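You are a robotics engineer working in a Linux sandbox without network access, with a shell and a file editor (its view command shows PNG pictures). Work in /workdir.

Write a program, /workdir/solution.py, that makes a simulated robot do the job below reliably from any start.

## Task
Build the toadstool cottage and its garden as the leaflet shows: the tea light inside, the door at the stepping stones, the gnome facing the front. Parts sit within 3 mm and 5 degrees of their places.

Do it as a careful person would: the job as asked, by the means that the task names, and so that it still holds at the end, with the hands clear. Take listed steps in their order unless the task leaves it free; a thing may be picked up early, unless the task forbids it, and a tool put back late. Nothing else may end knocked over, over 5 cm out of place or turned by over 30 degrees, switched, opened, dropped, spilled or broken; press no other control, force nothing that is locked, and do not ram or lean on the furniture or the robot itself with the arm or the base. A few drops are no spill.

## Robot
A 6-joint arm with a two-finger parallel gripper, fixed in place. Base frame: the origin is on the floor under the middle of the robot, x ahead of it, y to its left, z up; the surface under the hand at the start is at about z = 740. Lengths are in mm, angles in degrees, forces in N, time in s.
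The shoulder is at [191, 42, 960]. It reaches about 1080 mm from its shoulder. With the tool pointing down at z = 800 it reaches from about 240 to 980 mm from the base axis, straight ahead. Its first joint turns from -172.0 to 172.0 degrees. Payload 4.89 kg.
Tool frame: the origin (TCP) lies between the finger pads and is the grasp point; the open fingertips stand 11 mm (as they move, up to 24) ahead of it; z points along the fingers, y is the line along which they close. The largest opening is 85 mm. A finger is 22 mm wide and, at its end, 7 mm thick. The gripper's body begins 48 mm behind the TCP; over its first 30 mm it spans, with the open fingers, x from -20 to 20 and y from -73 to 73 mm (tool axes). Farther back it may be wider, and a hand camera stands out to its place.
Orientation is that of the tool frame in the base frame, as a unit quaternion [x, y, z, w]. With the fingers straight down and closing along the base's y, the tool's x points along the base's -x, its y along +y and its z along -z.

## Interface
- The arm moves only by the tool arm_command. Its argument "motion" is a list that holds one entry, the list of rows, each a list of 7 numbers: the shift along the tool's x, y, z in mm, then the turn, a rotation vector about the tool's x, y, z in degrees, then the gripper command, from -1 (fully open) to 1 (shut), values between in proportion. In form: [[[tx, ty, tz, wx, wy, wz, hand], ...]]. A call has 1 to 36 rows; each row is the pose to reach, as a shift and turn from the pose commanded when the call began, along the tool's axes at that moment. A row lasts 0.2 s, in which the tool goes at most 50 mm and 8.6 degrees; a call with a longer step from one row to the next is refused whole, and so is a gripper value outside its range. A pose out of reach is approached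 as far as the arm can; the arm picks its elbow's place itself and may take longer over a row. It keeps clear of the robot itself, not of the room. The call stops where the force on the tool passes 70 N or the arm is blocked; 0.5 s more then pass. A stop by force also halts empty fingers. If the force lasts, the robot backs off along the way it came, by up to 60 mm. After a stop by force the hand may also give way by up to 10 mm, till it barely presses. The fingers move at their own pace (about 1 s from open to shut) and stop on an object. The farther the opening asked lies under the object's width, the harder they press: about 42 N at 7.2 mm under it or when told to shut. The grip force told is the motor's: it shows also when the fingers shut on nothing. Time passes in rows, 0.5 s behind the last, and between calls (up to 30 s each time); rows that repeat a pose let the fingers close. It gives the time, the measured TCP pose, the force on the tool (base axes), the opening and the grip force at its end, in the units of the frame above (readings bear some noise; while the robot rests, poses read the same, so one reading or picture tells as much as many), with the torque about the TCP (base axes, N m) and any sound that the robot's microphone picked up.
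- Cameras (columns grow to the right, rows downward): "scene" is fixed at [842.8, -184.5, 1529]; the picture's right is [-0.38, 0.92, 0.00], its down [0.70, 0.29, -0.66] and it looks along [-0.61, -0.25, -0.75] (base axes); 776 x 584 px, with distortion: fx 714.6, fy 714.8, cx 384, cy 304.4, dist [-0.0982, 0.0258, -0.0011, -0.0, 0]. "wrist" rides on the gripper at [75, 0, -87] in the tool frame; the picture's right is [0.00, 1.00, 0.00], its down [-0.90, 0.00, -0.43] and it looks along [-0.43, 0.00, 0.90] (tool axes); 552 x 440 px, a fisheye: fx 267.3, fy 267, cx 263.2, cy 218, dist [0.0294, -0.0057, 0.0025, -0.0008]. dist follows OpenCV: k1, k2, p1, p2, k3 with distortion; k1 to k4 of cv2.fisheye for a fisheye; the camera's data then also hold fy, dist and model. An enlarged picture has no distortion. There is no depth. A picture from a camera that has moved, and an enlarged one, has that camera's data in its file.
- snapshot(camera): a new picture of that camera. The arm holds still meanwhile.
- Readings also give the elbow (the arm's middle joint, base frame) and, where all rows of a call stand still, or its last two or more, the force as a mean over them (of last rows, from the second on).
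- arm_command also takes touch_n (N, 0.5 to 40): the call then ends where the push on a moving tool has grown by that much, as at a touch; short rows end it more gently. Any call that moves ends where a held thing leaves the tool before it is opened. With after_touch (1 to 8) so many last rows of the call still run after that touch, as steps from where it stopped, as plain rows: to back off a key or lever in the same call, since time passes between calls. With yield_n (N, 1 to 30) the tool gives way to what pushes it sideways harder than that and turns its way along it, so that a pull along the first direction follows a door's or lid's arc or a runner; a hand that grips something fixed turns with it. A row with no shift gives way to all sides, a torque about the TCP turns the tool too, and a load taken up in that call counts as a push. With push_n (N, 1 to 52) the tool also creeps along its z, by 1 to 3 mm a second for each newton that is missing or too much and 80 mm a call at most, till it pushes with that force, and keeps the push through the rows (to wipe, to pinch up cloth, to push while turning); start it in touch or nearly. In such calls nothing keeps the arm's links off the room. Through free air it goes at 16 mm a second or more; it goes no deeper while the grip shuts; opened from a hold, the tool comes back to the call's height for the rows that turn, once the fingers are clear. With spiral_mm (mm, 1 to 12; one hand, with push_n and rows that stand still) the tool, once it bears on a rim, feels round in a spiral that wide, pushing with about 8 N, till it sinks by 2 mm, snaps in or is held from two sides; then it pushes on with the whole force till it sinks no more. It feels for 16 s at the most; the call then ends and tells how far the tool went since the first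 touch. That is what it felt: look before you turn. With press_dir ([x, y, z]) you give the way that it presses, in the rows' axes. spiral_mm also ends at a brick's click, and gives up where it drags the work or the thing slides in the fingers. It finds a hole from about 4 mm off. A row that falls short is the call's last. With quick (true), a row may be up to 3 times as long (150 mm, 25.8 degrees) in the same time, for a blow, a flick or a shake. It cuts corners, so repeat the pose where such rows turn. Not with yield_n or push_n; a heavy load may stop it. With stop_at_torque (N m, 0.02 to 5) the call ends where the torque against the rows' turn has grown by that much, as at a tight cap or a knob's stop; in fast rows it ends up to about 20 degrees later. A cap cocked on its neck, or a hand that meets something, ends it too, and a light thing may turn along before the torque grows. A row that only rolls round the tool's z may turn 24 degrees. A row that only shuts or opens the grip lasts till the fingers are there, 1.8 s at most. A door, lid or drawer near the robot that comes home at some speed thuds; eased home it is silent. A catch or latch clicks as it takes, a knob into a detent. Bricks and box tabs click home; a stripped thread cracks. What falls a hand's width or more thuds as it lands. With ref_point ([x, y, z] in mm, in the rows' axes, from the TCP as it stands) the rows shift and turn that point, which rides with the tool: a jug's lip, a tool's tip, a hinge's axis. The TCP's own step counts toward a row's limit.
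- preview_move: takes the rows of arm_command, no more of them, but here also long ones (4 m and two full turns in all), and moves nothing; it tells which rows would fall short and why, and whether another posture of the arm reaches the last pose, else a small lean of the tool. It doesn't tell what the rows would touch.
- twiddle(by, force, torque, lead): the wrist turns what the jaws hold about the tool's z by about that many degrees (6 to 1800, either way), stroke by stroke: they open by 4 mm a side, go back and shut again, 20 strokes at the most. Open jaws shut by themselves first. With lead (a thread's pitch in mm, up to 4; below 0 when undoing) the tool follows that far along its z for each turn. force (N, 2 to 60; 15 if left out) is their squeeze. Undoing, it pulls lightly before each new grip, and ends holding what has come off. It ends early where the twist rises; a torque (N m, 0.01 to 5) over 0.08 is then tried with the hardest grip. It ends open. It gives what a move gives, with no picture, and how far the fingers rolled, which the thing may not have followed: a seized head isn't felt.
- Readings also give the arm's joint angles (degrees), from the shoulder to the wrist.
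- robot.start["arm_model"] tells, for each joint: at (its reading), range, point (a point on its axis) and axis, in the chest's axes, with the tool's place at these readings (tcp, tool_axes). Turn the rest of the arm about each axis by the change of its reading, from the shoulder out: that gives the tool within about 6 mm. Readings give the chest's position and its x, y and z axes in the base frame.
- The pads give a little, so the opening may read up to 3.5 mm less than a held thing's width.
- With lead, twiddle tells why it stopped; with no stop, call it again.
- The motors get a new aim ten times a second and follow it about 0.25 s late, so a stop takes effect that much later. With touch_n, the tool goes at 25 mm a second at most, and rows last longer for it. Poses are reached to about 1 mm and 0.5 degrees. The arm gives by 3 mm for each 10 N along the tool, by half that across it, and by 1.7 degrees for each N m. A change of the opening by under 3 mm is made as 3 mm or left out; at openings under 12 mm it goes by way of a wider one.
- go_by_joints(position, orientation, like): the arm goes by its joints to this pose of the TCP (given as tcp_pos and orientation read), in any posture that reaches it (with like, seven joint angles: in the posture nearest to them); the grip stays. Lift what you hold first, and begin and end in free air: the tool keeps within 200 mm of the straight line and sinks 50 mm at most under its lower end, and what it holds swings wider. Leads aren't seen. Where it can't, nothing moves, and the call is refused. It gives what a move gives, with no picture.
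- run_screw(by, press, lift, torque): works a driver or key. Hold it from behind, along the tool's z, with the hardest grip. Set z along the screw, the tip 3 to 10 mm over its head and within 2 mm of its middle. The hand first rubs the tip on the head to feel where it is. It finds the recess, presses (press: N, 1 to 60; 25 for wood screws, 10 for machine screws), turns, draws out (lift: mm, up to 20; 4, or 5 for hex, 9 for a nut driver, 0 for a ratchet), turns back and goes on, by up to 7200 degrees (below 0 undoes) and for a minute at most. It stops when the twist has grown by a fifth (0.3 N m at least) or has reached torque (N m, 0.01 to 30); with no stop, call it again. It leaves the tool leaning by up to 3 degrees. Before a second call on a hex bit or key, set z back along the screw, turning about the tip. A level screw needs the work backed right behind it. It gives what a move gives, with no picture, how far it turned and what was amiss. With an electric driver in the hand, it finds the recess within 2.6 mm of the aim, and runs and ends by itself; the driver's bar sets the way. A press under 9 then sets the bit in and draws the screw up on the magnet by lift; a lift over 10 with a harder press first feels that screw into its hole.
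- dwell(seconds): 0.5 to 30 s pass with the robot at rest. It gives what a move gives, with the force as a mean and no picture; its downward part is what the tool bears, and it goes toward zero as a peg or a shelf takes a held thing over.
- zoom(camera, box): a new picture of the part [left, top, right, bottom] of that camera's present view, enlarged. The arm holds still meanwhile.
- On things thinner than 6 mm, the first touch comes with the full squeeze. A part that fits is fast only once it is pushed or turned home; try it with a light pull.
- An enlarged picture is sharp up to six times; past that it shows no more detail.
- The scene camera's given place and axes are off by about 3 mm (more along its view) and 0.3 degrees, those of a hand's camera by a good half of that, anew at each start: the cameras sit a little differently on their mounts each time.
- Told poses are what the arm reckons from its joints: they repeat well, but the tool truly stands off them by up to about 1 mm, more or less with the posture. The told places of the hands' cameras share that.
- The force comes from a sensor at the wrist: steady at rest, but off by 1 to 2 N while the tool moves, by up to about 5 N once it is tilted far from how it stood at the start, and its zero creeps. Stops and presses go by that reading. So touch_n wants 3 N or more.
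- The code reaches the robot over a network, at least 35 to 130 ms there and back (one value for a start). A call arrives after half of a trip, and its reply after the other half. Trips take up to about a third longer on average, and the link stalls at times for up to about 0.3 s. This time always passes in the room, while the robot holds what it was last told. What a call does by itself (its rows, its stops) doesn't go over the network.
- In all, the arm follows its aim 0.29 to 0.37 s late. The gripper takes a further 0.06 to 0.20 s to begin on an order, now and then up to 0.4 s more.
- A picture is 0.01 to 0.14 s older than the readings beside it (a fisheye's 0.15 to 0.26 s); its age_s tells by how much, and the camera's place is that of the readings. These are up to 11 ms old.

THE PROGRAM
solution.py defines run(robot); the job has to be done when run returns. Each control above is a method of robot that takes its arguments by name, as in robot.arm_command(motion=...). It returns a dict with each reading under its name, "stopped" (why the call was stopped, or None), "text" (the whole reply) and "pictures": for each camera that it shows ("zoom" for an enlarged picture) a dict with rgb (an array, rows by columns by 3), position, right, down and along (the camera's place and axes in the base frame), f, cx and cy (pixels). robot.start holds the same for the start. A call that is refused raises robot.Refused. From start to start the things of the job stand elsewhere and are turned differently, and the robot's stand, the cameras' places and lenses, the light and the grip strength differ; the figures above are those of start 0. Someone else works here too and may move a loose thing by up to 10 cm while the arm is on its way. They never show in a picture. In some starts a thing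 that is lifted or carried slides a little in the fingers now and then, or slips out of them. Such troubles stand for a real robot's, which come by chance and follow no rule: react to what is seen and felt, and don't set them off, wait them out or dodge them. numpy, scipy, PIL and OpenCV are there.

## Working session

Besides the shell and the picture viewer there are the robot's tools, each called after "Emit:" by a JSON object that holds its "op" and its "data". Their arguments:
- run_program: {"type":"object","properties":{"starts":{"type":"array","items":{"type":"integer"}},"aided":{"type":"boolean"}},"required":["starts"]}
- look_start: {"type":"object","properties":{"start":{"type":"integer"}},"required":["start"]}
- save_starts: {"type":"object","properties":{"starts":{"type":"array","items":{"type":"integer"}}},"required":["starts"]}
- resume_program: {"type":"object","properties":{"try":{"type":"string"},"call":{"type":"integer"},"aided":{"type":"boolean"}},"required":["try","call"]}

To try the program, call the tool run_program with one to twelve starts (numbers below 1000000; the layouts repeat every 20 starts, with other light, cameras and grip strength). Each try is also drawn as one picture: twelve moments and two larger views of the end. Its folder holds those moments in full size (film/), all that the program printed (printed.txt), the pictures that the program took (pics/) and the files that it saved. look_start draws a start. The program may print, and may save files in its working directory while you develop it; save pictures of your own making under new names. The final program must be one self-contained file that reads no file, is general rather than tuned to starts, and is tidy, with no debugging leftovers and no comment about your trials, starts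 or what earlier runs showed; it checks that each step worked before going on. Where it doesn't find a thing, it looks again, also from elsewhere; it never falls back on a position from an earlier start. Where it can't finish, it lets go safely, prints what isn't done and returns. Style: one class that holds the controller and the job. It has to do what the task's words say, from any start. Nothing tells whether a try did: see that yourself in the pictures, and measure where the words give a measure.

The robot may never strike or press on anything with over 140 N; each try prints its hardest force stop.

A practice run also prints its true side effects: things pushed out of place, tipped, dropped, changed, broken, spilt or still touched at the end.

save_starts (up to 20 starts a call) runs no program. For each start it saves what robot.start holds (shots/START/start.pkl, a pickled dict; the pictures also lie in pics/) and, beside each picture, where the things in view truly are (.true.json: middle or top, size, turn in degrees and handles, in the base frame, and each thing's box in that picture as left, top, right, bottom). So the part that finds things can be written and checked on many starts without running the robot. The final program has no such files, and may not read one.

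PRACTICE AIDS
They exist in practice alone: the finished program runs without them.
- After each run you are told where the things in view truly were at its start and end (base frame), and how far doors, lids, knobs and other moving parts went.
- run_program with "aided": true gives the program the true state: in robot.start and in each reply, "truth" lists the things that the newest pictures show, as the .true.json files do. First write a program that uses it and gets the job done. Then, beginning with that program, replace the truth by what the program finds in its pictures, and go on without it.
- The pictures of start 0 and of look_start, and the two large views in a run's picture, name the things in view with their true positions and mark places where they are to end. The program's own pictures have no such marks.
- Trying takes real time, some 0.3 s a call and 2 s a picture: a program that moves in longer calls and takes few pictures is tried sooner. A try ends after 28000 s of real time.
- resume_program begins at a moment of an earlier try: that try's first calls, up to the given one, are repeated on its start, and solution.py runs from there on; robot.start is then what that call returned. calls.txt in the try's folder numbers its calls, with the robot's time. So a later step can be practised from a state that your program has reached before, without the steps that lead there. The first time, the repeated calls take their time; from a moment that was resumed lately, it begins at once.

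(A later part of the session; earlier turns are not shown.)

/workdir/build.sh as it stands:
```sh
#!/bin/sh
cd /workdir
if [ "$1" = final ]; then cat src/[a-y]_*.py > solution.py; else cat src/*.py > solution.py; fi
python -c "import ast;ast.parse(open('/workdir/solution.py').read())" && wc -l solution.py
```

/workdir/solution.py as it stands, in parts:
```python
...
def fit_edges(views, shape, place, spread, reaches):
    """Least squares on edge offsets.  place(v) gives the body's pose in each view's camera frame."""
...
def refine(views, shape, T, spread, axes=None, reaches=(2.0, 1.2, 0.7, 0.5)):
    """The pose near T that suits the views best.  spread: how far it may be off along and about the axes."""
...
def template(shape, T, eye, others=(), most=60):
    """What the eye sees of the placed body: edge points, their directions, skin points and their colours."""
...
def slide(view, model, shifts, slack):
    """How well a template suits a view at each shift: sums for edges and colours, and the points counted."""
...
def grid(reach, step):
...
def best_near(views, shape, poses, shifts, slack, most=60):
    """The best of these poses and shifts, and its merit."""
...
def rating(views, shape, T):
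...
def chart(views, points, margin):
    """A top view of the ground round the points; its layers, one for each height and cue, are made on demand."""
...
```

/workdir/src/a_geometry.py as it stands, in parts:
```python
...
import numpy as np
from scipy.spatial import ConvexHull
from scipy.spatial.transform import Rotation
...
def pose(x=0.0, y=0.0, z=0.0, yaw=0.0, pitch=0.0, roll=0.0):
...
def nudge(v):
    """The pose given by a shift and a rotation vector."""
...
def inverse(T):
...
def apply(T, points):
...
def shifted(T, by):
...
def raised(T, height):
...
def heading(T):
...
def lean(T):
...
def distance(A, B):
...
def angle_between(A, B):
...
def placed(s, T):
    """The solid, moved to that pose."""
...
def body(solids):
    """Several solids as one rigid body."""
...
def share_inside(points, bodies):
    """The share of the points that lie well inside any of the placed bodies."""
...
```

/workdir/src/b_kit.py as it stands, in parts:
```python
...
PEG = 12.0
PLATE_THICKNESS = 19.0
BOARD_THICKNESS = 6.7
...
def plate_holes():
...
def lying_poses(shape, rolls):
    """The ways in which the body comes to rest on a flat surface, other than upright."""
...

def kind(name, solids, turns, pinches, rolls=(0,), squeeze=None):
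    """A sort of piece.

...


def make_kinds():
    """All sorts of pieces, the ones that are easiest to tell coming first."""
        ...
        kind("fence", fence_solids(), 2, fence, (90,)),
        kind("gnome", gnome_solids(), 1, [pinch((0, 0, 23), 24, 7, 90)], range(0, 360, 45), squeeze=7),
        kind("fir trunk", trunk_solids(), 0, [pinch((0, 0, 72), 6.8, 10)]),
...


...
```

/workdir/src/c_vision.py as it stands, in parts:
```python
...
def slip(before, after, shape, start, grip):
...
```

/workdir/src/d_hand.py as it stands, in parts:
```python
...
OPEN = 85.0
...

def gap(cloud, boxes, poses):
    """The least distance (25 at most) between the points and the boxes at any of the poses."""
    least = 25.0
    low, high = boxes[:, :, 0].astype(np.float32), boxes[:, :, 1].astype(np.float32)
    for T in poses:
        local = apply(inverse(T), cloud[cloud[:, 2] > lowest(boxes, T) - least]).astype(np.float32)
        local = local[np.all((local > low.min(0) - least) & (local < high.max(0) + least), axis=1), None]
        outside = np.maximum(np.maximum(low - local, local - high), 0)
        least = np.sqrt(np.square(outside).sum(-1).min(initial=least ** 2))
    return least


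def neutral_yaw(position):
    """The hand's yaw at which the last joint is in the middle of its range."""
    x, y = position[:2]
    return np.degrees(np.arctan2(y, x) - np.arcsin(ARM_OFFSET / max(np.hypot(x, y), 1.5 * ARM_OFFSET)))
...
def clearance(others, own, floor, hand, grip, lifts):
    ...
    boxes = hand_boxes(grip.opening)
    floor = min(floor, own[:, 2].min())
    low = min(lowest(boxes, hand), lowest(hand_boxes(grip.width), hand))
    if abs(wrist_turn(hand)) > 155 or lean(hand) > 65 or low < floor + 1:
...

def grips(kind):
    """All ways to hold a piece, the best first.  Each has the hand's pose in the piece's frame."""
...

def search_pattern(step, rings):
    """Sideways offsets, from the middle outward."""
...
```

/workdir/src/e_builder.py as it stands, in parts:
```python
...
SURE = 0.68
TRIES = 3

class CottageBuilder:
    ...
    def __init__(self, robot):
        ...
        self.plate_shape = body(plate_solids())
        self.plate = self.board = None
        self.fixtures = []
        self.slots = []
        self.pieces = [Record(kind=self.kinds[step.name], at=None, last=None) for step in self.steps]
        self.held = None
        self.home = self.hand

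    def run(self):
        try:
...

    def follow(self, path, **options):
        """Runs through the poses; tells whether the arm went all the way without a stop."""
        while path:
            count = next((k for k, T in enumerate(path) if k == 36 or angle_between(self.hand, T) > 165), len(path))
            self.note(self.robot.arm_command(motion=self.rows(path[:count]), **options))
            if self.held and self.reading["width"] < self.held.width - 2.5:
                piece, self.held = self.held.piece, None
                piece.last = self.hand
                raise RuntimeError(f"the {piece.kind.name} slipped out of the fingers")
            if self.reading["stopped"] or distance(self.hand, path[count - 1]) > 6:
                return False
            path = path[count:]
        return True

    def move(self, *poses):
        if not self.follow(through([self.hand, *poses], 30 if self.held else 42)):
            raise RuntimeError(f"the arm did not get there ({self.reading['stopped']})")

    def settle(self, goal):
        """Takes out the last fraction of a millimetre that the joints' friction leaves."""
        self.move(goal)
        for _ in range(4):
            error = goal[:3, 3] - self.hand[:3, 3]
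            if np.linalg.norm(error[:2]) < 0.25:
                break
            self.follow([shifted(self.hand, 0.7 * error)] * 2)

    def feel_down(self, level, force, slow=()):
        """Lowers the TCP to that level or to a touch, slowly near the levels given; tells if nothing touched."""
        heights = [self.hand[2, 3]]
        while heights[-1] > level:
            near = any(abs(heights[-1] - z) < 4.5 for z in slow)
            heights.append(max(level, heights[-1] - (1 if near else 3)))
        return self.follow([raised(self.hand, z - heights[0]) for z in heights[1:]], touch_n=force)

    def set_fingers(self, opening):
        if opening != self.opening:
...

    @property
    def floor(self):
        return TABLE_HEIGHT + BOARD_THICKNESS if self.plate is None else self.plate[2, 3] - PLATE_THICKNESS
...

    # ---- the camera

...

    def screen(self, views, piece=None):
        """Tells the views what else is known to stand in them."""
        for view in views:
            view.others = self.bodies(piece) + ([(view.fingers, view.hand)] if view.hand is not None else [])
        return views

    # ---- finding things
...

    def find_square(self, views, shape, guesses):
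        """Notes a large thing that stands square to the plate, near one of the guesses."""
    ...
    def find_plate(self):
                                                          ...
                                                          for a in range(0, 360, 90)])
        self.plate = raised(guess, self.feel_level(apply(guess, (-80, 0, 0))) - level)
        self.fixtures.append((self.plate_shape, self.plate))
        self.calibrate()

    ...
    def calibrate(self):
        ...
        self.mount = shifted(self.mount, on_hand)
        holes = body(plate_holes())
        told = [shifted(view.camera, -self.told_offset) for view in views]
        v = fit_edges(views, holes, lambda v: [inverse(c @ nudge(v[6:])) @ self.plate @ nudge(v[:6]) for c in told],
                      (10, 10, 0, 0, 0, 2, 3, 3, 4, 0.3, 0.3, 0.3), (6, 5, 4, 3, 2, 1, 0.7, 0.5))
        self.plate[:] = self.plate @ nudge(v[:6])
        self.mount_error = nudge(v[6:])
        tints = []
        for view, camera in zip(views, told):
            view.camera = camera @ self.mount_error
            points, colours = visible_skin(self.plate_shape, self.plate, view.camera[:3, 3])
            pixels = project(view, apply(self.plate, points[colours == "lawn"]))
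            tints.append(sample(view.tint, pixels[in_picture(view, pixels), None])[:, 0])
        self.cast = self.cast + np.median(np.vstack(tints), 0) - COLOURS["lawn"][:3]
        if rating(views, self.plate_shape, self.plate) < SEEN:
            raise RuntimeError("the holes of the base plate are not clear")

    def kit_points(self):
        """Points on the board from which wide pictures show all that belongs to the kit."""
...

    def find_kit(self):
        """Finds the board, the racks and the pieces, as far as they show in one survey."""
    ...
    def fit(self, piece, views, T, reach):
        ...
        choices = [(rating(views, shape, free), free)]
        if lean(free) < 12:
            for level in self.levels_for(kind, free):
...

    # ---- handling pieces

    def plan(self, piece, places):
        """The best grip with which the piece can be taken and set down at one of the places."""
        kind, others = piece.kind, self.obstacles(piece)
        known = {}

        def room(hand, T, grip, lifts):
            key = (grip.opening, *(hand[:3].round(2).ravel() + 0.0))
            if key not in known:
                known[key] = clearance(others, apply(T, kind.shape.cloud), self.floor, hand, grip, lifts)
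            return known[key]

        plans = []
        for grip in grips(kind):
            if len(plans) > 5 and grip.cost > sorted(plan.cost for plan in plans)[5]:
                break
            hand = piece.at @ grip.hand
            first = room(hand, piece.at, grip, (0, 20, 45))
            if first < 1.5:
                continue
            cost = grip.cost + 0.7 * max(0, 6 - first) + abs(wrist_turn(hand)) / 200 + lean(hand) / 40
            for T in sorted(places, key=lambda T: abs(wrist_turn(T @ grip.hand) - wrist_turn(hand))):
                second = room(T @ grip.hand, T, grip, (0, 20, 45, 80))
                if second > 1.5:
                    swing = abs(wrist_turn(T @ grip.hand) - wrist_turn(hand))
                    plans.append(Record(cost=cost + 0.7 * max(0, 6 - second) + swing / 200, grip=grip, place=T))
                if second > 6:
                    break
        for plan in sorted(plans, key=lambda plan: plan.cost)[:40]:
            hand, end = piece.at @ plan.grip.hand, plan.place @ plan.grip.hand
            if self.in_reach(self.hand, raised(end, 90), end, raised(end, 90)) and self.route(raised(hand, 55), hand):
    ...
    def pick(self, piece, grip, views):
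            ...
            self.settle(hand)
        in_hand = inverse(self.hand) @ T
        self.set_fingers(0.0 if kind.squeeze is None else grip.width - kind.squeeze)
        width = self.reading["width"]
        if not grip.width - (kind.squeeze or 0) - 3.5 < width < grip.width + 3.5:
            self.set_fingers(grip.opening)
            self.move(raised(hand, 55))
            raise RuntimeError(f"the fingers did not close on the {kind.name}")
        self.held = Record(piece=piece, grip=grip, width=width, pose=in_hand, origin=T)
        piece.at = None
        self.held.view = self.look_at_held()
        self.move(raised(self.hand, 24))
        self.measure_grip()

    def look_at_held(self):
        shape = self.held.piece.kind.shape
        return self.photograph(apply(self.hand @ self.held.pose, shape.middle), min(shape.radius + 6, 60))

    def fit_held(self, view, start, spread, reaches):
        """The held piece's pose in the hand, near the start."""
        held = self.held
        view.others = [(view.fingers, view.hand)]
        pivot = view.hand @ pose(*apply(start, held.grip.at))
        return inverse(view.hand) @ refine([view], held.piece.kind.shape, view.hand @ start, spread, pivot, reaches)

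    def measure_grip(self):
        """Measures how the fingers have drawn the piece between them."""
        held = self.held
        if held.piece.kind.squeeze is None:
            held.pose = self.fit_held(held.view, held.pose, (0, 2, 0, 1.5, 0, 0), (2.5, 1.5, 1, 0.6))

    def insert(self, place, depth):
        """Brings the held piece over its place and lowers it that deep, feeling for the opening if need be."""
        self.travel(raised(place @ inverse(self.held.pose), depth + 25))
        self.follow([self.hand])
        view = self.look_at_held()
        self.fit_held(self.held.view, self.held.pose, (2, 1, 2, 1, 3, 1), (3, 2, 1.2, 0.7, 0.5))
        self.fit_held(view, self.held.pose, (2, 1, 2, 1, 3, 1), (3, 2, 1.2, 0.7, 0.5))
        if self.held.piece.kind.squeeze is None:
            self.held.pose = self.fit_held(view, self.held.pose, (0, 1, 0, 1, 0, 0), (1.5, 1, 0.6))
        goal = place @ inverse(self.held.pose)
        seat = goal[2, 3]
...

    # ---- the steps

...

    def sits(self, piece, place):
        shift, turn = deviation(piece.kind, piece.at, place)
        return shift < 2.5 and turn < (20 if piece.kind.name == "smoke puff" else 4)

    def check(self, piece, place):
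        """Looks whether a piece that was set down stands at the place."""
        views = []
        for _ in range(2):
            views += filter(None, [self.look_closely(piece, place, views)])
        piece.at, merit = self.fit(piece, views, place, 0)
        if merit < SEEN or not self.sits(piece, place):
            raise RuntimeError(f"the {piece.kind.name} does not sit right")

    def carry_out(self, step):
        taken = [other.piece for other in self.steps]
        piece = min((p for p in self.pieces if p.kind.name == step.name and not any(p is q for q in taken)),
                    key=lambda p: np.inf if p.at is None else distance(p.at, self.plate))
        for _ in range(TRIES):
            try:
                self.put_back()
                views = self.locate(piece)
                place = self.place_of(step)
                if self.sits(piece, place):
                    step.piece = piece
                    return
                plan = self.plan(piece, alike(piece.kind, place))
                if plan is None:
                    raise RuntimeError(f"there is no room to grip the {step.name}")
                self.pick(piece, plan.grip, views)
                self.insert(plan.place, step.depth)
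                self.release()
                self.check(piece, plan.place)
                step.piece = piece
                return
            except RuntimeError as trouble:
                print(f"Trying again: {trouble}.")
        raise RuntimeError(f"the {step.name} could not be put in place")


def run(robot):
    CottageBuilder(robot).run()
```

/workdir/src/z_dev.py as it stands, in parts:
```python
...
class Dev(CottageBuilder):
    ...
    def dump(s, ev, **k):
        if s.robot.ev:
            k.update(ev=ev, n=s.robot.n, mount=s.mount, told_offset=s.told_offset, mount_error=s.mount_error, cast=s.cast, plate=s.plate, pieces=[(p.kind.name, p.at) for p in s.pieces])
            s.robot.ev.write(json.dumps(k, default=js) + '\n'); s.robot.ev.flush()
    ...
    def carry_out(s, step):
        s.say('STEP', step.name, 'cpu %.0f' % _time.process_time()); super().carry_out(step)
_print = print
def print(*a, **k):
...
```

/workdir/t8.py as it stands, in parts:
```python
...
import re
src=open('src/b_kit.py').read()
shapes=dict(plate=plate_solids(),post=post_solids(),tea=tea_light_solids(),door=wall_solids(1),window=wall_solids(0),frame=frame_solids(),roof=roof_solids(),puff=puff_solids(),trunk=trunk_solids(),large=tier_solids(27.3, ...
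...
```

```bash
cd /workdir && python - <<'EOF'
p='src/e_builder.py'; s=open(p).read()
def sub(a,b,new):
    global s
    i=s.index(a); j=s.index(b,i); s=s[:i]+new+s[j:]
def rep(a,b):
    global s
    assert s.count(a)==1,(a,s.count(a)); s=s.replace(a,b)
rep("TRIES = 3","TRIES = 6")
rep("        self.plate = self.board = None\n","        self.plate = self.board = None\n        self.floor = TABLE_HEIGHT + BOARD_THICKNESS\n")
sub("    def follow(self","    def settle(self",'''    def follow(self, path, **options):
        """Runs through the poses; tells whether the arm went all the way without a stop."""
        while path:
            count = next((k for k, T in enumerate(path) if k == 36 or angle_between(self.hand, T) > 165), len(path))
            self.note(self.robot.arm_command(motion=self.rows(path[:count]), **options))
            if self.held and self.reading["width"] < self.held.width - 2.5:
                self.note_slip()
            if self.reading["stopped"] or distance(self.hand, path[count - 1]) > 6:
                return False
            path = path[count:]
        return True

    def note_slip(self):
        """The fingers have closed further: they hold nothing now, or a thinner part of the piece."""
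        self.note(self.robot.dwell(seconds=1))
        piece = self.held.piece
        piece.last = self.hand
        self.held.width = self.reading["width"]
        if self.held.width < 4:
            self.held = None
        raise RuntimeError(f"the {piece.kind.name} slipped in the fingers")

    def move(self, goal):
        for _ in range(3):
            if self.follow(between(self.hand, goal, 30 if self.held else 42)):
                return
            if self.reading["stopped"] and "left the tool" not in self.reading["stopped"]:
                break
        raise RuntimeError("the arm did not get through")

''')
rep('''        return self.follow([raised(self.hand, z - heights[0]) for z in heights[1:]], touch_n=force)
''','''        free = self.follow([raised(self.hand, z - heights[0]) for z in heights[1:]], touch_n=force)
        pressed = self.hand[2, 3] - level
        if not self.reading["stopped"] and pressed > 1.5:
            self.follow([raised(self.hand, pressed)])
            return False
        return free
''')
sub("    @property\n    def floor","    # ---- the camera",'''    def built(self):
        return [step.piece for step in self.steps if step.piece]

    def bodies(self, but=None):
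        """All known things with their poses, apart from one piece, or from the base plate and what it bears."""
        left_out = self.built() if but is self.plate_shape else [but]
        pieces = [(p.kind.shape, p.at) for p in self.pieces if p.at is not None and all(p is not q for q in left_out)]
        return [(shape, T) for shape, T in self.fixtures if shape is not but] + pieces

    def obstacles(self, but=None):
        return np.vstack([np.zeros((1, 3)), *(apply(T, shape.cloud) for shape, T in self.bodies(but))])

    def level_under(self, point):
        """The height of the table, board, plate or rack under a point."""
        levels = [self.floor - BOARD_THICKNESS]
        for shape, T in self.fixtures:
            top = T[2, 3] + shape.cloud[:, 2].max()
            if share_inside(np.array([[*point[:2], top - 1]]), [(shape, T)]):
                levels.append(top)
        return max(levels)

    def levels_near(self, T):
        """The heights at which a piece may stand near T."""
        seats = [seat for _, seat in self.slots] + [self.plate @ step.place for step in self.steps]
        levels = {seat[2, 3] for seat in seats if distance(seat, T) < 8}
        return levels or {self.level_under(T[:3, 3] + shift) for shift in grid(14, 14)}

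    def free_spots(self, piece):
        """Poses on the board with much room round them, well within the arm's reach."""
        cloud = self.obstacles(piece)
        spots = apply(self.board, grid(240, 40))
        room = KDTree(cloud[cloud[:, 2] > self.floor + 2, :2]).query(spots[:, :2])[0]
        worth = np.minimum(room, 110) - np.abs(np.hypot(*spots[:, :2].T) - 600) / 8
        return [pose(*spot) for spot in spots[np.argsort(-worth)[:3]]]

''')
rep('''    def screen(self, views, piece=None):
        """Tells the views what else is known to stand in them."""
        for view in views:
            view.others = self.bodies(piece) + ([(view.fingers, view.hand)] if view.hand is not None else [])
        return views
''','''    def screen(self, views, but=None):
        """Tells the views what else is known to stand in them."""
        for view in views:
            view.others = self.bodies(but) + ([(view.fingers, view.hand)] if view.hand is not None else [])
        return views
''')
rep('''        self.plate = raised(guess, self.feel_level(apply(guess, (-80, 0, 0))) - level)
''','''        self.plate = raised(guess, self.feel_level(apply(guess, (-80, 0, 0))) - level)
        self.floor = self.plate[2, 3] - PLATE_THICKNESS
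''')
sub("        holes = body(plate_holes())","        tints = []",'''        told = [shifted(view.camera, -self.told_offset) for view in views]
        for view, camera in zip(views, told):
            view.camera = camera
        seen = [best_near([view], self.plate_shape, [self.plate], grid(18, 1), 0.7, 200)[1] for view in views]
        terms = np.vstack([np.c_[np.eye(2), -camera[:2, :3]] for camera in told])
        misses = np.concatenate([(T - self.plate)[:2, 3] for T in seen])
        rough = np.linalg.solve(terms.T @ terms + np.diag([0, 0, 0.01, 0.01, 1]), terms.T @ misses)
        plate, error = shifted(self.plate, (*rough[:2], 0)), pose(*rough[2:])
        v = fit_edges(views, body(plate_holes()),
                      lambda v: [inverse(camera @ error @ nudge(v[6:])) @ plate @ nudge(v[:6]) for camera in told],
                      (10, 10, 0, 0, 0, 2, 3, 3, 4, 0.3, 0.3, 0.3), (3, 3, 2, 1, 0.7, 0.5))
        self.plate[:] = plate @ nudge(v[:6])
        self.mount_error = error @ nudge(v[6:])
''')
rep('''        if rating(views, self.plate_shape, self.plate) < SEEN:
            raise RuntimeError("the holes of the base plate are not clear")
''','''        if np.median([rating([view], self.plate_shape, self.plate) for view in views]) < SEEN:
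            raise RuntimeError("the holes of the base plate are not clear")
''')
sub("    def kit_points(self","    def find_kit(self",'''    def assembly(self):
        """The base plate and what is built on it, as one body."""
        parts = [placed(s, inverse(self.plate) @ p.at) for p in self.built() for s in p.kind.shape.solids]
        return body(self.plate_shape.solids + parts)

    def move_assembly(self, T):
        for piece in self.built():
            piece.at = T @ inverse(self.plate) @ piece.at
        self.plate[:] = T

    def watch_plate(self, point):
        """Follows small shifts of the base plate, from a picture taken past the held piece."""
        view, whole = self.screen([self.photograph(point, 105)], self.plate_shape)[0], self.assembly()
        view.others.append((self.held.piece.kind.shape, view.hand @ self.held.pose))
        sums = lambda T: slide(view, template(whole, T, view.camera[:3, 3], view.others, 400), np.zeros((1, 3)), 0.5)
        T = refine([view], whole, self.plate, (1, 1, 0, 0, 0, 0.4), reaches=(3, 2, 1.2, 0.7))
        edges, share = sums(T)[:2, 0]
        if share > 0.1 and edges < 0.25 * share:
            raise RuntimeError("the base plate is no longer where it was")
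        if share > 0.1 and edges > 1.02 * sums(self.plate)[0, 0]:
            self.move_assembly(T)

    def find_plate_again(self):
        whole = self.assembly()
        points = apply(self.plate, [(-130, 40, 0), (30, 40, 0), (-50, 90, 0)])
        area = chart(self.survey(points), points, 220)
        T = self.plate
        if rating(self.screen(area.views, self.plate_shape), whole, T) < SEEN:
            found = self.candidates(area, Record(shape=whole, turns=1), [pose(z=T[2, 3])], 4, self.plate_shape)
            if not found or found[0][0] < 0.3:
                raise RuntimeError("the base plate is not to be seen")
            T = pose(*found[0][1][:2, 3], T[2, 3], heading(found[0][1]))
        self.move_assembly(refine(area.views, whole, T, (2, 2, 0, 0, 0, 1), reaches=(3, 2, 1.2, 0.7)))

    def kit_points(self, spread=1.0):
        """Points round the base plate from which wide pictures show the whole kit."""
        spots = [(260, 10), (260, 200), (90, 200), (-80, 200), (-240, 190), (-240, 20), (-80, 30), (90, 30)]
        return apply(self.plate, [(spread * u - 50, spread * v, -10) for u, v in spots])

''')
sub("        if lean(free) < 12:","    # ---- handling pieces",'''        eye = views[0].camera[:3, 3]
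        for near in (T, free):
            for level in self.levels_near(near) if lean(near) < 12 else ():
                sight = apply(near, shape.middle) - eye
                middle = eye + sight * (level + shape.middle[2] - eye[2]) / sight[2]
                upright = pose(*middle[:2], level, heading(near)) @ pose(*-shape.middle[:2])
                upright = refine(views, shape, upright, (1.5, 1.5, 0, 0, 0, spin), reaches=(2, 1.2, 0.6))
                choices.append((rating(views, shape, upright) + (0.05 if len(views) > 1 else 0.12), upright))
        T = max(choices, key=lambda choice: choice[0])[1]
        return T, rating(views, shape, T)

    def confirm(self, piece, T, reach=8):
        """Looks closely for the piece near T; if it is there, notes its pose and gives the views."""
        views, merit = [], 0
        for _ in range(3 if piece.kind.turns == 1 or lean(T) > 10 else 2):
            view = self.look_closely(piece, T, views)
            if view:
                views.append(view)
                T, merit = self.fit(piece, views, T, reach if len(views) == 1 else min(reach, 3))
                if merit < 0.15:
                    break
        piece.at = T if merit > SEEN else None
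        return views if merit > SEEN else None

    def guesses(self, piece, place):
        """Yields poses to look for the piece at: where it was, near there, where it belongs, then anywhere."""
        def round_about(points):
            return self.whereabouts(piece, chart(self.survey(points), points, 160))[:3]

        if piece.at is not None:
            piece.last = piece.at
            yield piece.at
        if piece.last is not None:
            yield from round_about([(*piece.last[:2, 3] + d, self.floor) for d in CORNERS * 45])
            yield place
        for spread in (1.0, 1.4, 0.8):
            yield from round_about(self.kit_points(spread))

    def locate(self, piece, place):
        """Makes sure where the piece is, searching for it if need be.  Gives the close views of it."""
        for T in self.guesses(piece, place):
            views = self.confirm(piece, T)
            if views:
                return views
        raise RuntimeError(f"the {piece.kind.name} is not to be found")

''')
rep("TRIES = 6\n","TRIES = 6\nCORNERS = np.array([(1, 1), (1, -1), (-1, -1), (-1, 1)])\n")
sub("    def plan(self","        for plan in sorted(plans",'''    def plan(self, piece, places):
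        """The best grip with which the piece can be taken and set down at one of the places, or None."""
        kind, others = piece.kind, self.obstacles(piece)
        floors = {id(T): self.level_under(apply(T, kind.shape.middle)) for T in (piece.at, *places)}
        known = {}

        def room(hand, T, grip, lifts):
            key = (grip.opening, *(hand[:3].round(2).ravel() + 0.0))
            if key not in known:
                known[key] = clearance(others, apply(T, kind.shape.cloud), floors[id(T)], hand, grip, lifts)
            return known[key]

        plans = []
        for grip in grips(kind, piece.at, floors[id(piece.at)]):
            if len(plans) > 5 and grip.cost > sorted(plan.cost for plan in plans)[5]:
                break
            hand = piece.at @ grip.hand
            first = room(hand, piece.at, grip, (0, 20, 45))
            if first < 1.5:
                continue
            cost = grip.cost + 0.7 * max(0, 6 - first) + abs(wrist_turn(hand)) / 200 + lean(hand) / 40
            for T in sorted(places, key=lambda T: abs(wrist_turn(T @ grip.hand) - wrist_turn(hand))):
                second = room(T @ grip.hand, T, grip, (0, 20, 45, 80))
                if second > 1.5:
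                    swing = abs(wrist_turn(T @ grip.hand) - wrist_turn(hand))
                    plans.append(Record(cost=cost + 0.7 * max(0, 6 - second) + swing / 200, grip=grip, place=T))
                if second > 6:
                    break
''')
sub("        in_hand = inverse(self.hand) @ T\n","    # ---- the steps",'''        in_hand = inverse(self.hand) @ T
        width = self.close_fingers(kind)
        if not grip.width * (0.35 if kind.soft else 1) - 3.5 < width < grip.width + 3.5:
            self.set_fingers(grip.opening)
            self.move(raised(hand, 55))
            raise RuntimeError(f"the fingers did not close on the {kind.name}")
        in_hand[1, 3] -= apply(in_hand, grip.at)[1]
        self.held = Record(piece=piece, grip=grip, width=width, origin=T, first=in_hand, pose=in_hand)
        piece.at = None
        self.held.view = self.look_at_held()
        self.move(raised(self.hand, 24))

    def close_fingers(self, kind):
        """Shuts the fingers, lets a soft piece finish giving way, and tells the opening."""
        self.set_fingers(0.0)
        if kind.soft:
            self.note(self.robot.dwell(seconds=2))
        return self.reading["width"]

    def look_at_held(self):
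        shape = self.held.piece.kind.shape
        self.follow([self.hand])
        return self.screen([self.photograph(apply(self.hand @ self.held.first, shape.middle), min(shape.radius + 6, 60))])[0]

    def track(self):
        """Looks whether the held piece has slid in the fingers; gives the picture."""
        held, view = self.held, self.look_at_held()
        now = slip(held.view, view, held.piece.kind.shape, held.first, held.grip.at)
        if now is not None:
            held.pose = now
        return view

    def hover(self, place, depth):
        """Brings the held piece over a place and measures how it sits between the fingers."""
        held = self.held
        self.travel(raised(place @ inverse(held.pose), depth + 28))
        view = self.track()
        if not held.piece.kind.soft:
            T = view.hand @ held.pose
            pivot = view.hand @ pose(*apply(held.pose, held.grip.at))
            change = inverse(T) @ refine([view], held.piece.kind.shape, T, (0, 1, 0, 1, 0, 0), pivot, (2, 1.5, 1, 0.6))
            held.first, held.pose = held.first @ change, held.pose @ change

    def height_over(self, place):
        return (self.hand @ self.held.pose - place)[2, 3]

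    def insert(self, place, depth, rings):
        """Lowers the held piece that deep into its place, feeling for the opening if need be; tells if it went in."""
        if not self.feel_down(self.hand[2, 3] - self.height_over(place) + depth + 6, 4):
            self.track()
        for offset in search_pattern(0.8, rings):
            if self.height_over(place) < depth + 2:
                self.move(raised(self.hand, depth + 4 - self.height_over(place)))
            goal = shifted(place @ inverse(self.held.pose), offset)
            seat = goal[2, 3]
            self.settle(raised(goal, max(depth + 4, self.height_over(place))))
            for force, highest in ((4, depth), (8, depth - 2), (14, 0)):
                self.feel_down(seat - 3, force, (seat + depth, seat))
                if not 1.2 < self.height_over(place) < highest:
                    break
            self.track()
            if self.height_over(place) < min(2.5, depth / 2):
                return True
        return False

    def release(self):
        held, self.held = self.held, None
        held.piece.at = self.hand @ held.pose
        self.set_fingers(held.grip.opening)
        self.move(raised(self.hand, 55))

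    def set_down(self, place):
        """Puts the held piece down off the base plate: at the place if it goes there, else on a free spot."""
        held = self.held
        foot = apply(place, held.piece.kind.shape.cloud)[:, 2].min()
        spots = [shifted(place, spot[:3, 3] - (*place[:2, 3], foot)) for spot in self.free_spots(held.piece)]
        for T in (place, *spots):
            if self.route(raised(T @ inverse(held.pose), PEG + 28), T @ inverse(held.pose)):
                in_slot = any(distance(slot, T) < 3 for _, slot in self.slots)
                self.hover(T, PEG)
                if self.insert(T, PEG, 2 * in_slot) or T is not place:
                    break
        else:
            self.feel_down(self.floor, 4)
        self.release()

    def stand_aside(self, piece, views):
        """Stands a piece up in a free slot or on the board, where it can be gripped in another way."""
        kind, others = piece.kind, self.bodies(piece)
        slots = [T for name, T in self.slots if name == kind.slot and all(distance(T, U) > 8 for _, U in others)]
        for stands in (slots, self.free_spots(piece)):
            yaws = range(0, 360, 360 // kind.turns if stands is slots and kind.turns > 1 else 30)
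            places = [T @ pose(yaw=yaw) for T in stands for yaw in yaws]
            if lean(piece.at) < 10:
                places = [T for T in places if distance(T, piece.at) > 8 or angle_between(T, piece.at) > 50]
            plan = self.plan(piece, places)
            if plan:
                self.pick(piece, plan.grip, views)
                self.set_down(plan.place)
                return
        raise RuntimeError(f"there is no room to grip the {kind.name}")

    def withdraw(self):
        try:
            if self.held:
                self.set_down(self.held.origin)
            self.opening = OPEN
            self.travel(pose(*apply(self.plate, (-50, 130, 230)), heading(self.hand)))
        except (RuntimeError, self.robot.Refused) as trouble:
            print("While withdrawing:", trouble)

''')
rep("        self.home = self.hand\n","")
sub("    def sits(self","\n\ndef run(robot)",'''    def sits(self, piece, place):
        """Whether the piece stands at the place; the smoke puff may be turned on its round peg."""
        shift, turn = deviation(piece.kind, piece.at, place)
        return shift < 2.5 and lean(piece.at) < 4 and (turn < 4 or piece.kind.name == "smoke puff")

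    def place(self, piece, step):
        """One attempt at a step; tells whether the piece is seen in its place afterward."""
        views = self.locate(piece, self.place_of(step))
        place = self.place_of(step)
        if self.sits(piece, place):
            return True
        plan = self.plan(piece, alike(piece.kind, place))
        if plan is None:
            self.stand_aside(piece, views)
            return False
        self.pick(piece, plan.grip, views)
        self.hover(plan.place, step.depth)
        self.plate_in_doubt = True
        self.watch_plate(apply(self.plate, (*step.place[:2, 3], 0)))
        place = self.place_of(step) @ inverse(place) @ plan.place
        if not self.insert(place, step.depth, 3):
            raise RuntimeError(f"the {step.name} does not go in")
        self.release()
        if not (self.confirm(piece, place, 0) and self.sits(piece, place)):
            piece.last = place
            raise RuntimeError(f"the {step.name} does not sit right")
        self.plate_in_doubt = False
        return True

    def carry_out(self, step):
        built = self.built()
        piece = min((p for p in self.pieces if p.kind.name == step.name and all(p is not q for q in built)),
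                    key=lambda p: np.inf if p.at is None else distance(p.at, self.plate))
        for _ in range(TRIES):
            try:
                if self.held:
                    self.set_down(self.held.origin)
                if self.plate_in_doubt:
                    self.find_plate_again()
                    self.plate_in_doubt = False
                if self.place(piece, step):
                    step.piece = piece
                    return
            except RuntimeError as trouble:
                print(f"Trying again: {trouble}.")
        raise RuntimeError(f"the {step.name} could not be put in place")
''')
rep("        self.held = None\n\n    def run","        self.held = None\n        self.plate_in_doubt = False\n\n    def run")
open(p,'w').write(s)

p='src/a_geometry.py'; s=open(p).read()
rep("import ConvexHull","import ConvexHull, KDTree"); open(p,'w').write(s)
p='src/b_kit.py'; s=open(p).read()
sub("def kind(name","def make_kinds",'''def kind(name, solids, turns, pinches, rolls=(0,), soft=False, slot=None):
    """A sort of piece.

    turns: how many turns about its axis look alike (0 for a round piece); rolls: the turns about that
    axis with which it may lie; slot: the kind in whose slots it is stood up, if not in its own.
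    """
    shape = body(solids)
    return Record(name=name, shape=shape, turns=turns, pinches=pinches, soft=soft, slot=slot or name,
                  lying=lying_poses(shape, rolls))


''')
rep("range(0, 360, 45), squeeze=7)",'range(0, 360, 45), True, "fir trunk")')
open(p,'w').write(s)
p='src/d_hand.py'; s=open(p).read()
sub("def gap(","def neutral_yaw",'''def gap(cloud, boxes, poses):
    """The least distance between the points and the boxes at any of the poses, from about 0 to 25 mm."""
    least = 25.0
    low, high = boxes[:, :, 0].astype(np.float32), boxes[:, :, 1].astype(np.float32)
    for points, T in itertools.product((cloud[::16], cloud), poses):
        local = apply(inverse(T), points[points[:, 2] > lowest(boxes, T) - least]).astype(np.float32)
        local = local[np.all((local > low.min(0) - least) & (local < high.max(0) + least), axis=1), None]
        outside = np.maximum(np.maximum(low - local, local - high), 0)
        least = np.sqrt(np.square(outside).sum(-1).min(initial=least ** 2))
        if least < 1:
            break
    return least


''')
rep("    floor = min(floor, own[:, 2].min())\n","")
sub("def grips(kind)","def search_pattern",'''def grips(kind, T, floor):
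    """The ways to hold a piece that rests at T, the best first.  Each has the hand's pose in the piece's frame."""
    found = []
    for p in kind.pinches:
        fingers = hand_boxes(p.width)[4:]
        for off, side, pitch in itertools.product(range(-p.play, max(p.play, 1), 15), (0, 180), range(-60, 61, 15)):
            deepest = pose(*p.at, p.direction + side + off, pitch) @ pose(z=finger_reach(p.width) - p.bite)
            if lean(T @ deepest) > 65:
                continue
            off_floor = max(0, floor + 1.2 - lowest(fingers, T @ deepest)) / (T @ deepest)[2, 2]
            for less, room in itertools.product((0, 3, 6), (14, 7)):
                hand = deepest @ pose(z=off_floor + less)
                if lowest(fingers, T @ hand) < apply(T, p.at)[2] - 1:
                    cost = p.cost + abs(pitch) / 15 + less / 2 + (room < 10) + (off / 35) ** 2 * (kind.turns == 1)
                    found.append(Record(cost=cost, hand=hand, at=p.at, width=p.width,
                                        opening=min(OPEN, p.width + room)))
    return sorted(found, key=lambda grip: grip.cost)


''')
open(p,'w').write(s)

p='src/z_dev.py'; s=open(p).read()
sub("    def fit_held(s","    def set_fingers",'''    def track(s):
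        h=s.held; old=h.pose; v=super().track(); k=h.piece.kind
        s.dump('held', kind=k.name, views=[(h.view.index, h.view.width), (v.index, v.width)], start=h.first, result=h.pose, at=h.grip.at)
        d=inverse(h.first) @ h.pose
        if h.pose is old or distance(d, np.eye(4)) > .5: s.say('  SLID', [h.view.index, v.index], 'NONE' if h.pose is old else fmt(d))
        return v
    def hover(s, place, depth):
        old=s.held.first; super().hover(place, depth); k=s.held.piece.kind
        s.say('  hover', [s.robot.zooms-1], s.reading['width'], fmt(inverse(old) @ s.held.first), s.true(k.name, s.hand @ s.held.pose))
    def watch_plate(s, p):
        old=s.plate.copy(); s.dump('watch', kind='plate', views=[(s.robot.zooms, s.reading['width'])], held=(s.held.piece.kind.name, s.held.pose), built=[(q.kind.name, q.at) for q in s.built()]); super().watch_plate(p)
        if distance(old, s.plate) > 0: s.say('  plate moved', (s.plate @ inverse(old) @ np.r_[p, 1])[:2] - p[:2], fmt(s.plate))
    def find_plate_again(s):
        super().find_plate_again(); s.say('  plate again', fmt(s.plate))
''')
sub("    def insert(s","    def find_square",'''    def insert(s, place, depth, rings):
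        n = s.robot.zooms; r = super().insert(place, depth, rings); s.say('  seated' if r else '  NOT IN', 'tries', s.robot.zooms - n, fmt(inverse(place) @ s.hand @ s.held.pose)); return r
''')
rep("pieces=[(p.kind.name, p.at) for p in s.pieces])","pieces=[(p.kind.name, p.at) for p in s.pieces], board=s.board)")
rep('''        s.say('STEP', step.name, 'cpu %.0f' % _time.process_time()); super().carry_out(step)
''','''        if ONLY and step.name not in ONLY:
            s.ghosts = getattr(s, 'ghosts', []) + [apply(s.plate @ step.place, s.kinds[step.name].shape.cloud)] * GHOSTS; return
        s.say('STEP', step.name, 'cpu %.0f' % _time.process_time()); super().carry_out(step)
        AFTER(s, step)
    def obstacles(s, but=None): return np.vstack([super().obstacles(but), *getattr(s, 'ghosts', [])])
ONLY = (); GHOSTS = 1
def AFTER(s, step): pass
''')
open(p,'w').write(s)
EOF
cat > x_gnome.py <<'EOF'
ONLY=('gnome',)
def AFTER(s, step):
    piece=step.piece
    for k in range(3):
        step.piece=None
        views=s.locate(piece, s.place_of(step))
        slot=[T for n,T in s.slots if n=='gnome'][0]
        plan=s.plan(piece,[slot@pose(yaw=90*k)])
        if not plan: continue
        s.pick(piece,plan.grip,views); s.set_down(plan.place)
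        CottageBuilder.carry_out(s,step)
EOF
./build.sh; cat x_gnome.py >> solution.py
```

```text
1757 solution.py
```

Emit:
{"op": "run_program", "data": {"starts": [4,11], "aided": true}}

```text
start 4: the program ran to its end; ended at 779 s after 1202 calls; force stops 0; side effects: none; picture: runs/017_start4/film.png
truly, at the start (base frame, mm): grooved corner post middle [589.0, -524.0, 794.0], turned -180.0 degrees; grooved corner post middle [539.0, -524.0, 794.0], turned -180.0 degrees; grooved corner post middle [489.0, -524.0, 794.0], turned -180.0 degrees; grooved corner post middle [439.0, -525.0, 794.0], turned -180.0 degrees; battery tea light middle [364.0, -517.0, 764.0], turned -180.0 degrees; cream window wall middle [545.0, -650.0, 782.0], turned -180.0 degrees; cream window wall middle [545.0, -688.0, 782.0], turned -180.0 degrees; cream window wall middle [545.0, -726.0, 782.0], turned -180.0 degrees; brown door wall middle [545.0, -612.0, 782.0], turned -180.0 degrees; square ceiling frame middle [94.0, -491.0, 761.0], turned -180.0 degrees; red toadstool roof middle [102.0, -666.0, 784.0], turned -180.0 degrees; grey smoke puff middle [576.0, -577.0, 767.0], turned 137.0 degrees; fir trunk middle [589.0, -446.0, 791.0], turned -180.0 degrees; large fir tier middle [289.0, -513.0, 758.0], turned -180.0 degrees; middle fir tier middle [207.0, -513.0, 757.0], turned -180.0 degrees; top fir tier middle [404.0, -398.0, 761.0], turned -136.0 degrees
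truly, at the end (base frame, mm): grooved corner post middle [589.0, -524.0, 794.0], turned -180.0 degrees; grooved corner post middle [539.0, -524.0, 794.0], turned -180.0 degrees; grooved corner post middle [489.0, -524.0, 794.0], turned -180.0 degrees; grooved corner post middle [439.0, -525.0, 794.0], turned -180.0 degrees; battery tea light middle [364.0, -517.0, 764.0], turned -180.0 degrees; cream window wall middle [545.0, -650.0, 782.0], turned -180.0 degrees; cream window wall middle [545.0, -688.0, 782.0], turned -180.0 degrees; cream window wall middle [545.0, -726.0, 782.0], turned -180.0 degrees; brown door wall middle [545.0, -612.0, 782.0], turned -180.0 degrees; square ceiling frame middle [94.0, -491.0, 761.0], turned -180.0 degrees; red toadstool roof middle [102.0, -666.0, 784.0], turned -180.0 degrees; grey smoke puff middle [576.0, -577.0, 767.0], turned 137.0 degrees; fir trunk middle [589.0, -446.0, 791.0], turned -180.0 degrees; large fir tier middle [289.0, -513.0, 758.0], turned -180.0 degrees; middle fir tier middle [207.0, -513.0, 757.0], turned -180.0 degrees; top fir tier middle [404.0, -398.0, 761.0], turned -136.0 degrees
Trying again: there is no clear way for the hand.
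Trying again: the gnome slipped in the fingers.
Stopped: the gnome could not be put in place
Not done: post, post, post, post, tea light, window wall, window wall, window wall, door wall, ceiling frame, roof, smoke puff, fir trunk, large fir tier, middle fir tier, top fir tier, fence, fence, gnome

start 11: the program ran to its end; ended at 356 s after 579 calls; force stops 0; side effects: none; picture: runs/017_start11/film.png
truly, at the start (base frame, mm): grooved corner post middle [539.0, -574.0, 794.0], turned -180.0 degrees; grooved corner post middle [489.0, -574.0, 794.0], turned -180.0 degrees; grooved corner post middle [439.0, -574.0, 794.0], turned -180.0 degrees; grooved corner post middle [389.0, -575.0, 794.0], turned -180.0 degrees; battery tea light middle [314.0, -567.0, 764.0], turned -180.0 degrees; cream window wall middle [495.0, -700.0, 782.0], turned -180.0 degrees; cream window wall middle [495.0, -738.0, 782.0], turned -180.0 degrees; cream window wall middle [495.0, -776.0, 782.0], turned -180.0 degrees; brown door wall middle [495.0, -662.0, 782.0], turned -180.0 degrees; square ceiling frame middle [44.0, -541.0, 761.0], turned -180.0 degrees; red toadstool roof middle [52.0, -716.0, 784.0], turned -180.0 degrees; grey smoke puff middle [565.0, -607.0, 767.0], turned -79.0 degrees; fir trunk middle [539.0, -496.0, 791.0], turned -180.0 degrees; large fir tier middle [239.0, -563.0, 758.0], turned -180.0 degrees; middle fir tier middle [147.0, -507.0, 757.0], turned -175.0 degrees; top fir tier middle [234.0, -503.0, 761.0], turned -5.0 degrees
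truly, at the end (base frame, mm): grooved corner post middle [539.0, -574.0, 794.0], turned -180.0 degrees; grooved corner post middle [489.0, -574.0, 794.0], turned -180.0 degrees; grooved corner post middle [439.0, -574.0, 794.0], turned -180.0 degrees; grooved corner post middle [389.0, -575.0, 794.0], turned -180.0 degrees; battery tea light middle [314.0, -567.0, 764.0], turned -180.0 degrees; cream window wall middle [495.0, -700.0, 782.0], turned -180.0 degrees; cream window wall middle [495.0, -738.0, 782.0], turned -180.0 degrees; cream window wall middle [495.0, -776.0, 782.0], turned -180.0 degrees; brown door wall middle [495.0, -662.0, 782.0], turned -180.0 degrees; square ceiling frame middle [44.0, -541.0, 761.0], turned -180.0 degrees; red toadstool roof middle [52.0, -716.0, 784.0], turned -180.0 degrees; grey smoke puff middle [565.0, -607.0, 767.0], turned -79.0 degrees; fir trunk middle [539.0, -496.0, 791.0], turned -180.0 degrees; large fir tier middle [239.0, -563.0, 758.0], turned -180.0 degrees; middle fir tier middle [147.0, -507.0, 757.0], turned -175.0 degrees; top fir tier middle [234.0, -503.0, 761.0], turned -5.0 degrees
Trying again: there is no room to grip the gnome.
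Trying again: there is no room to grip the gnome.
Trying again: there is no room to grip the gnome.
Trying again: there is no room to grip the gnome.
Trying again: there is no room to grip the gnome.
Stopped: the gnome could not be put in place
Not done: post, post, post, post, tea light, window wall, window wall, window wall, door wall, ceiling frame, roof, smoke puff, fir trunk, large fir tier, middle fir tier, top fir tier, fence, fence, gnome
```

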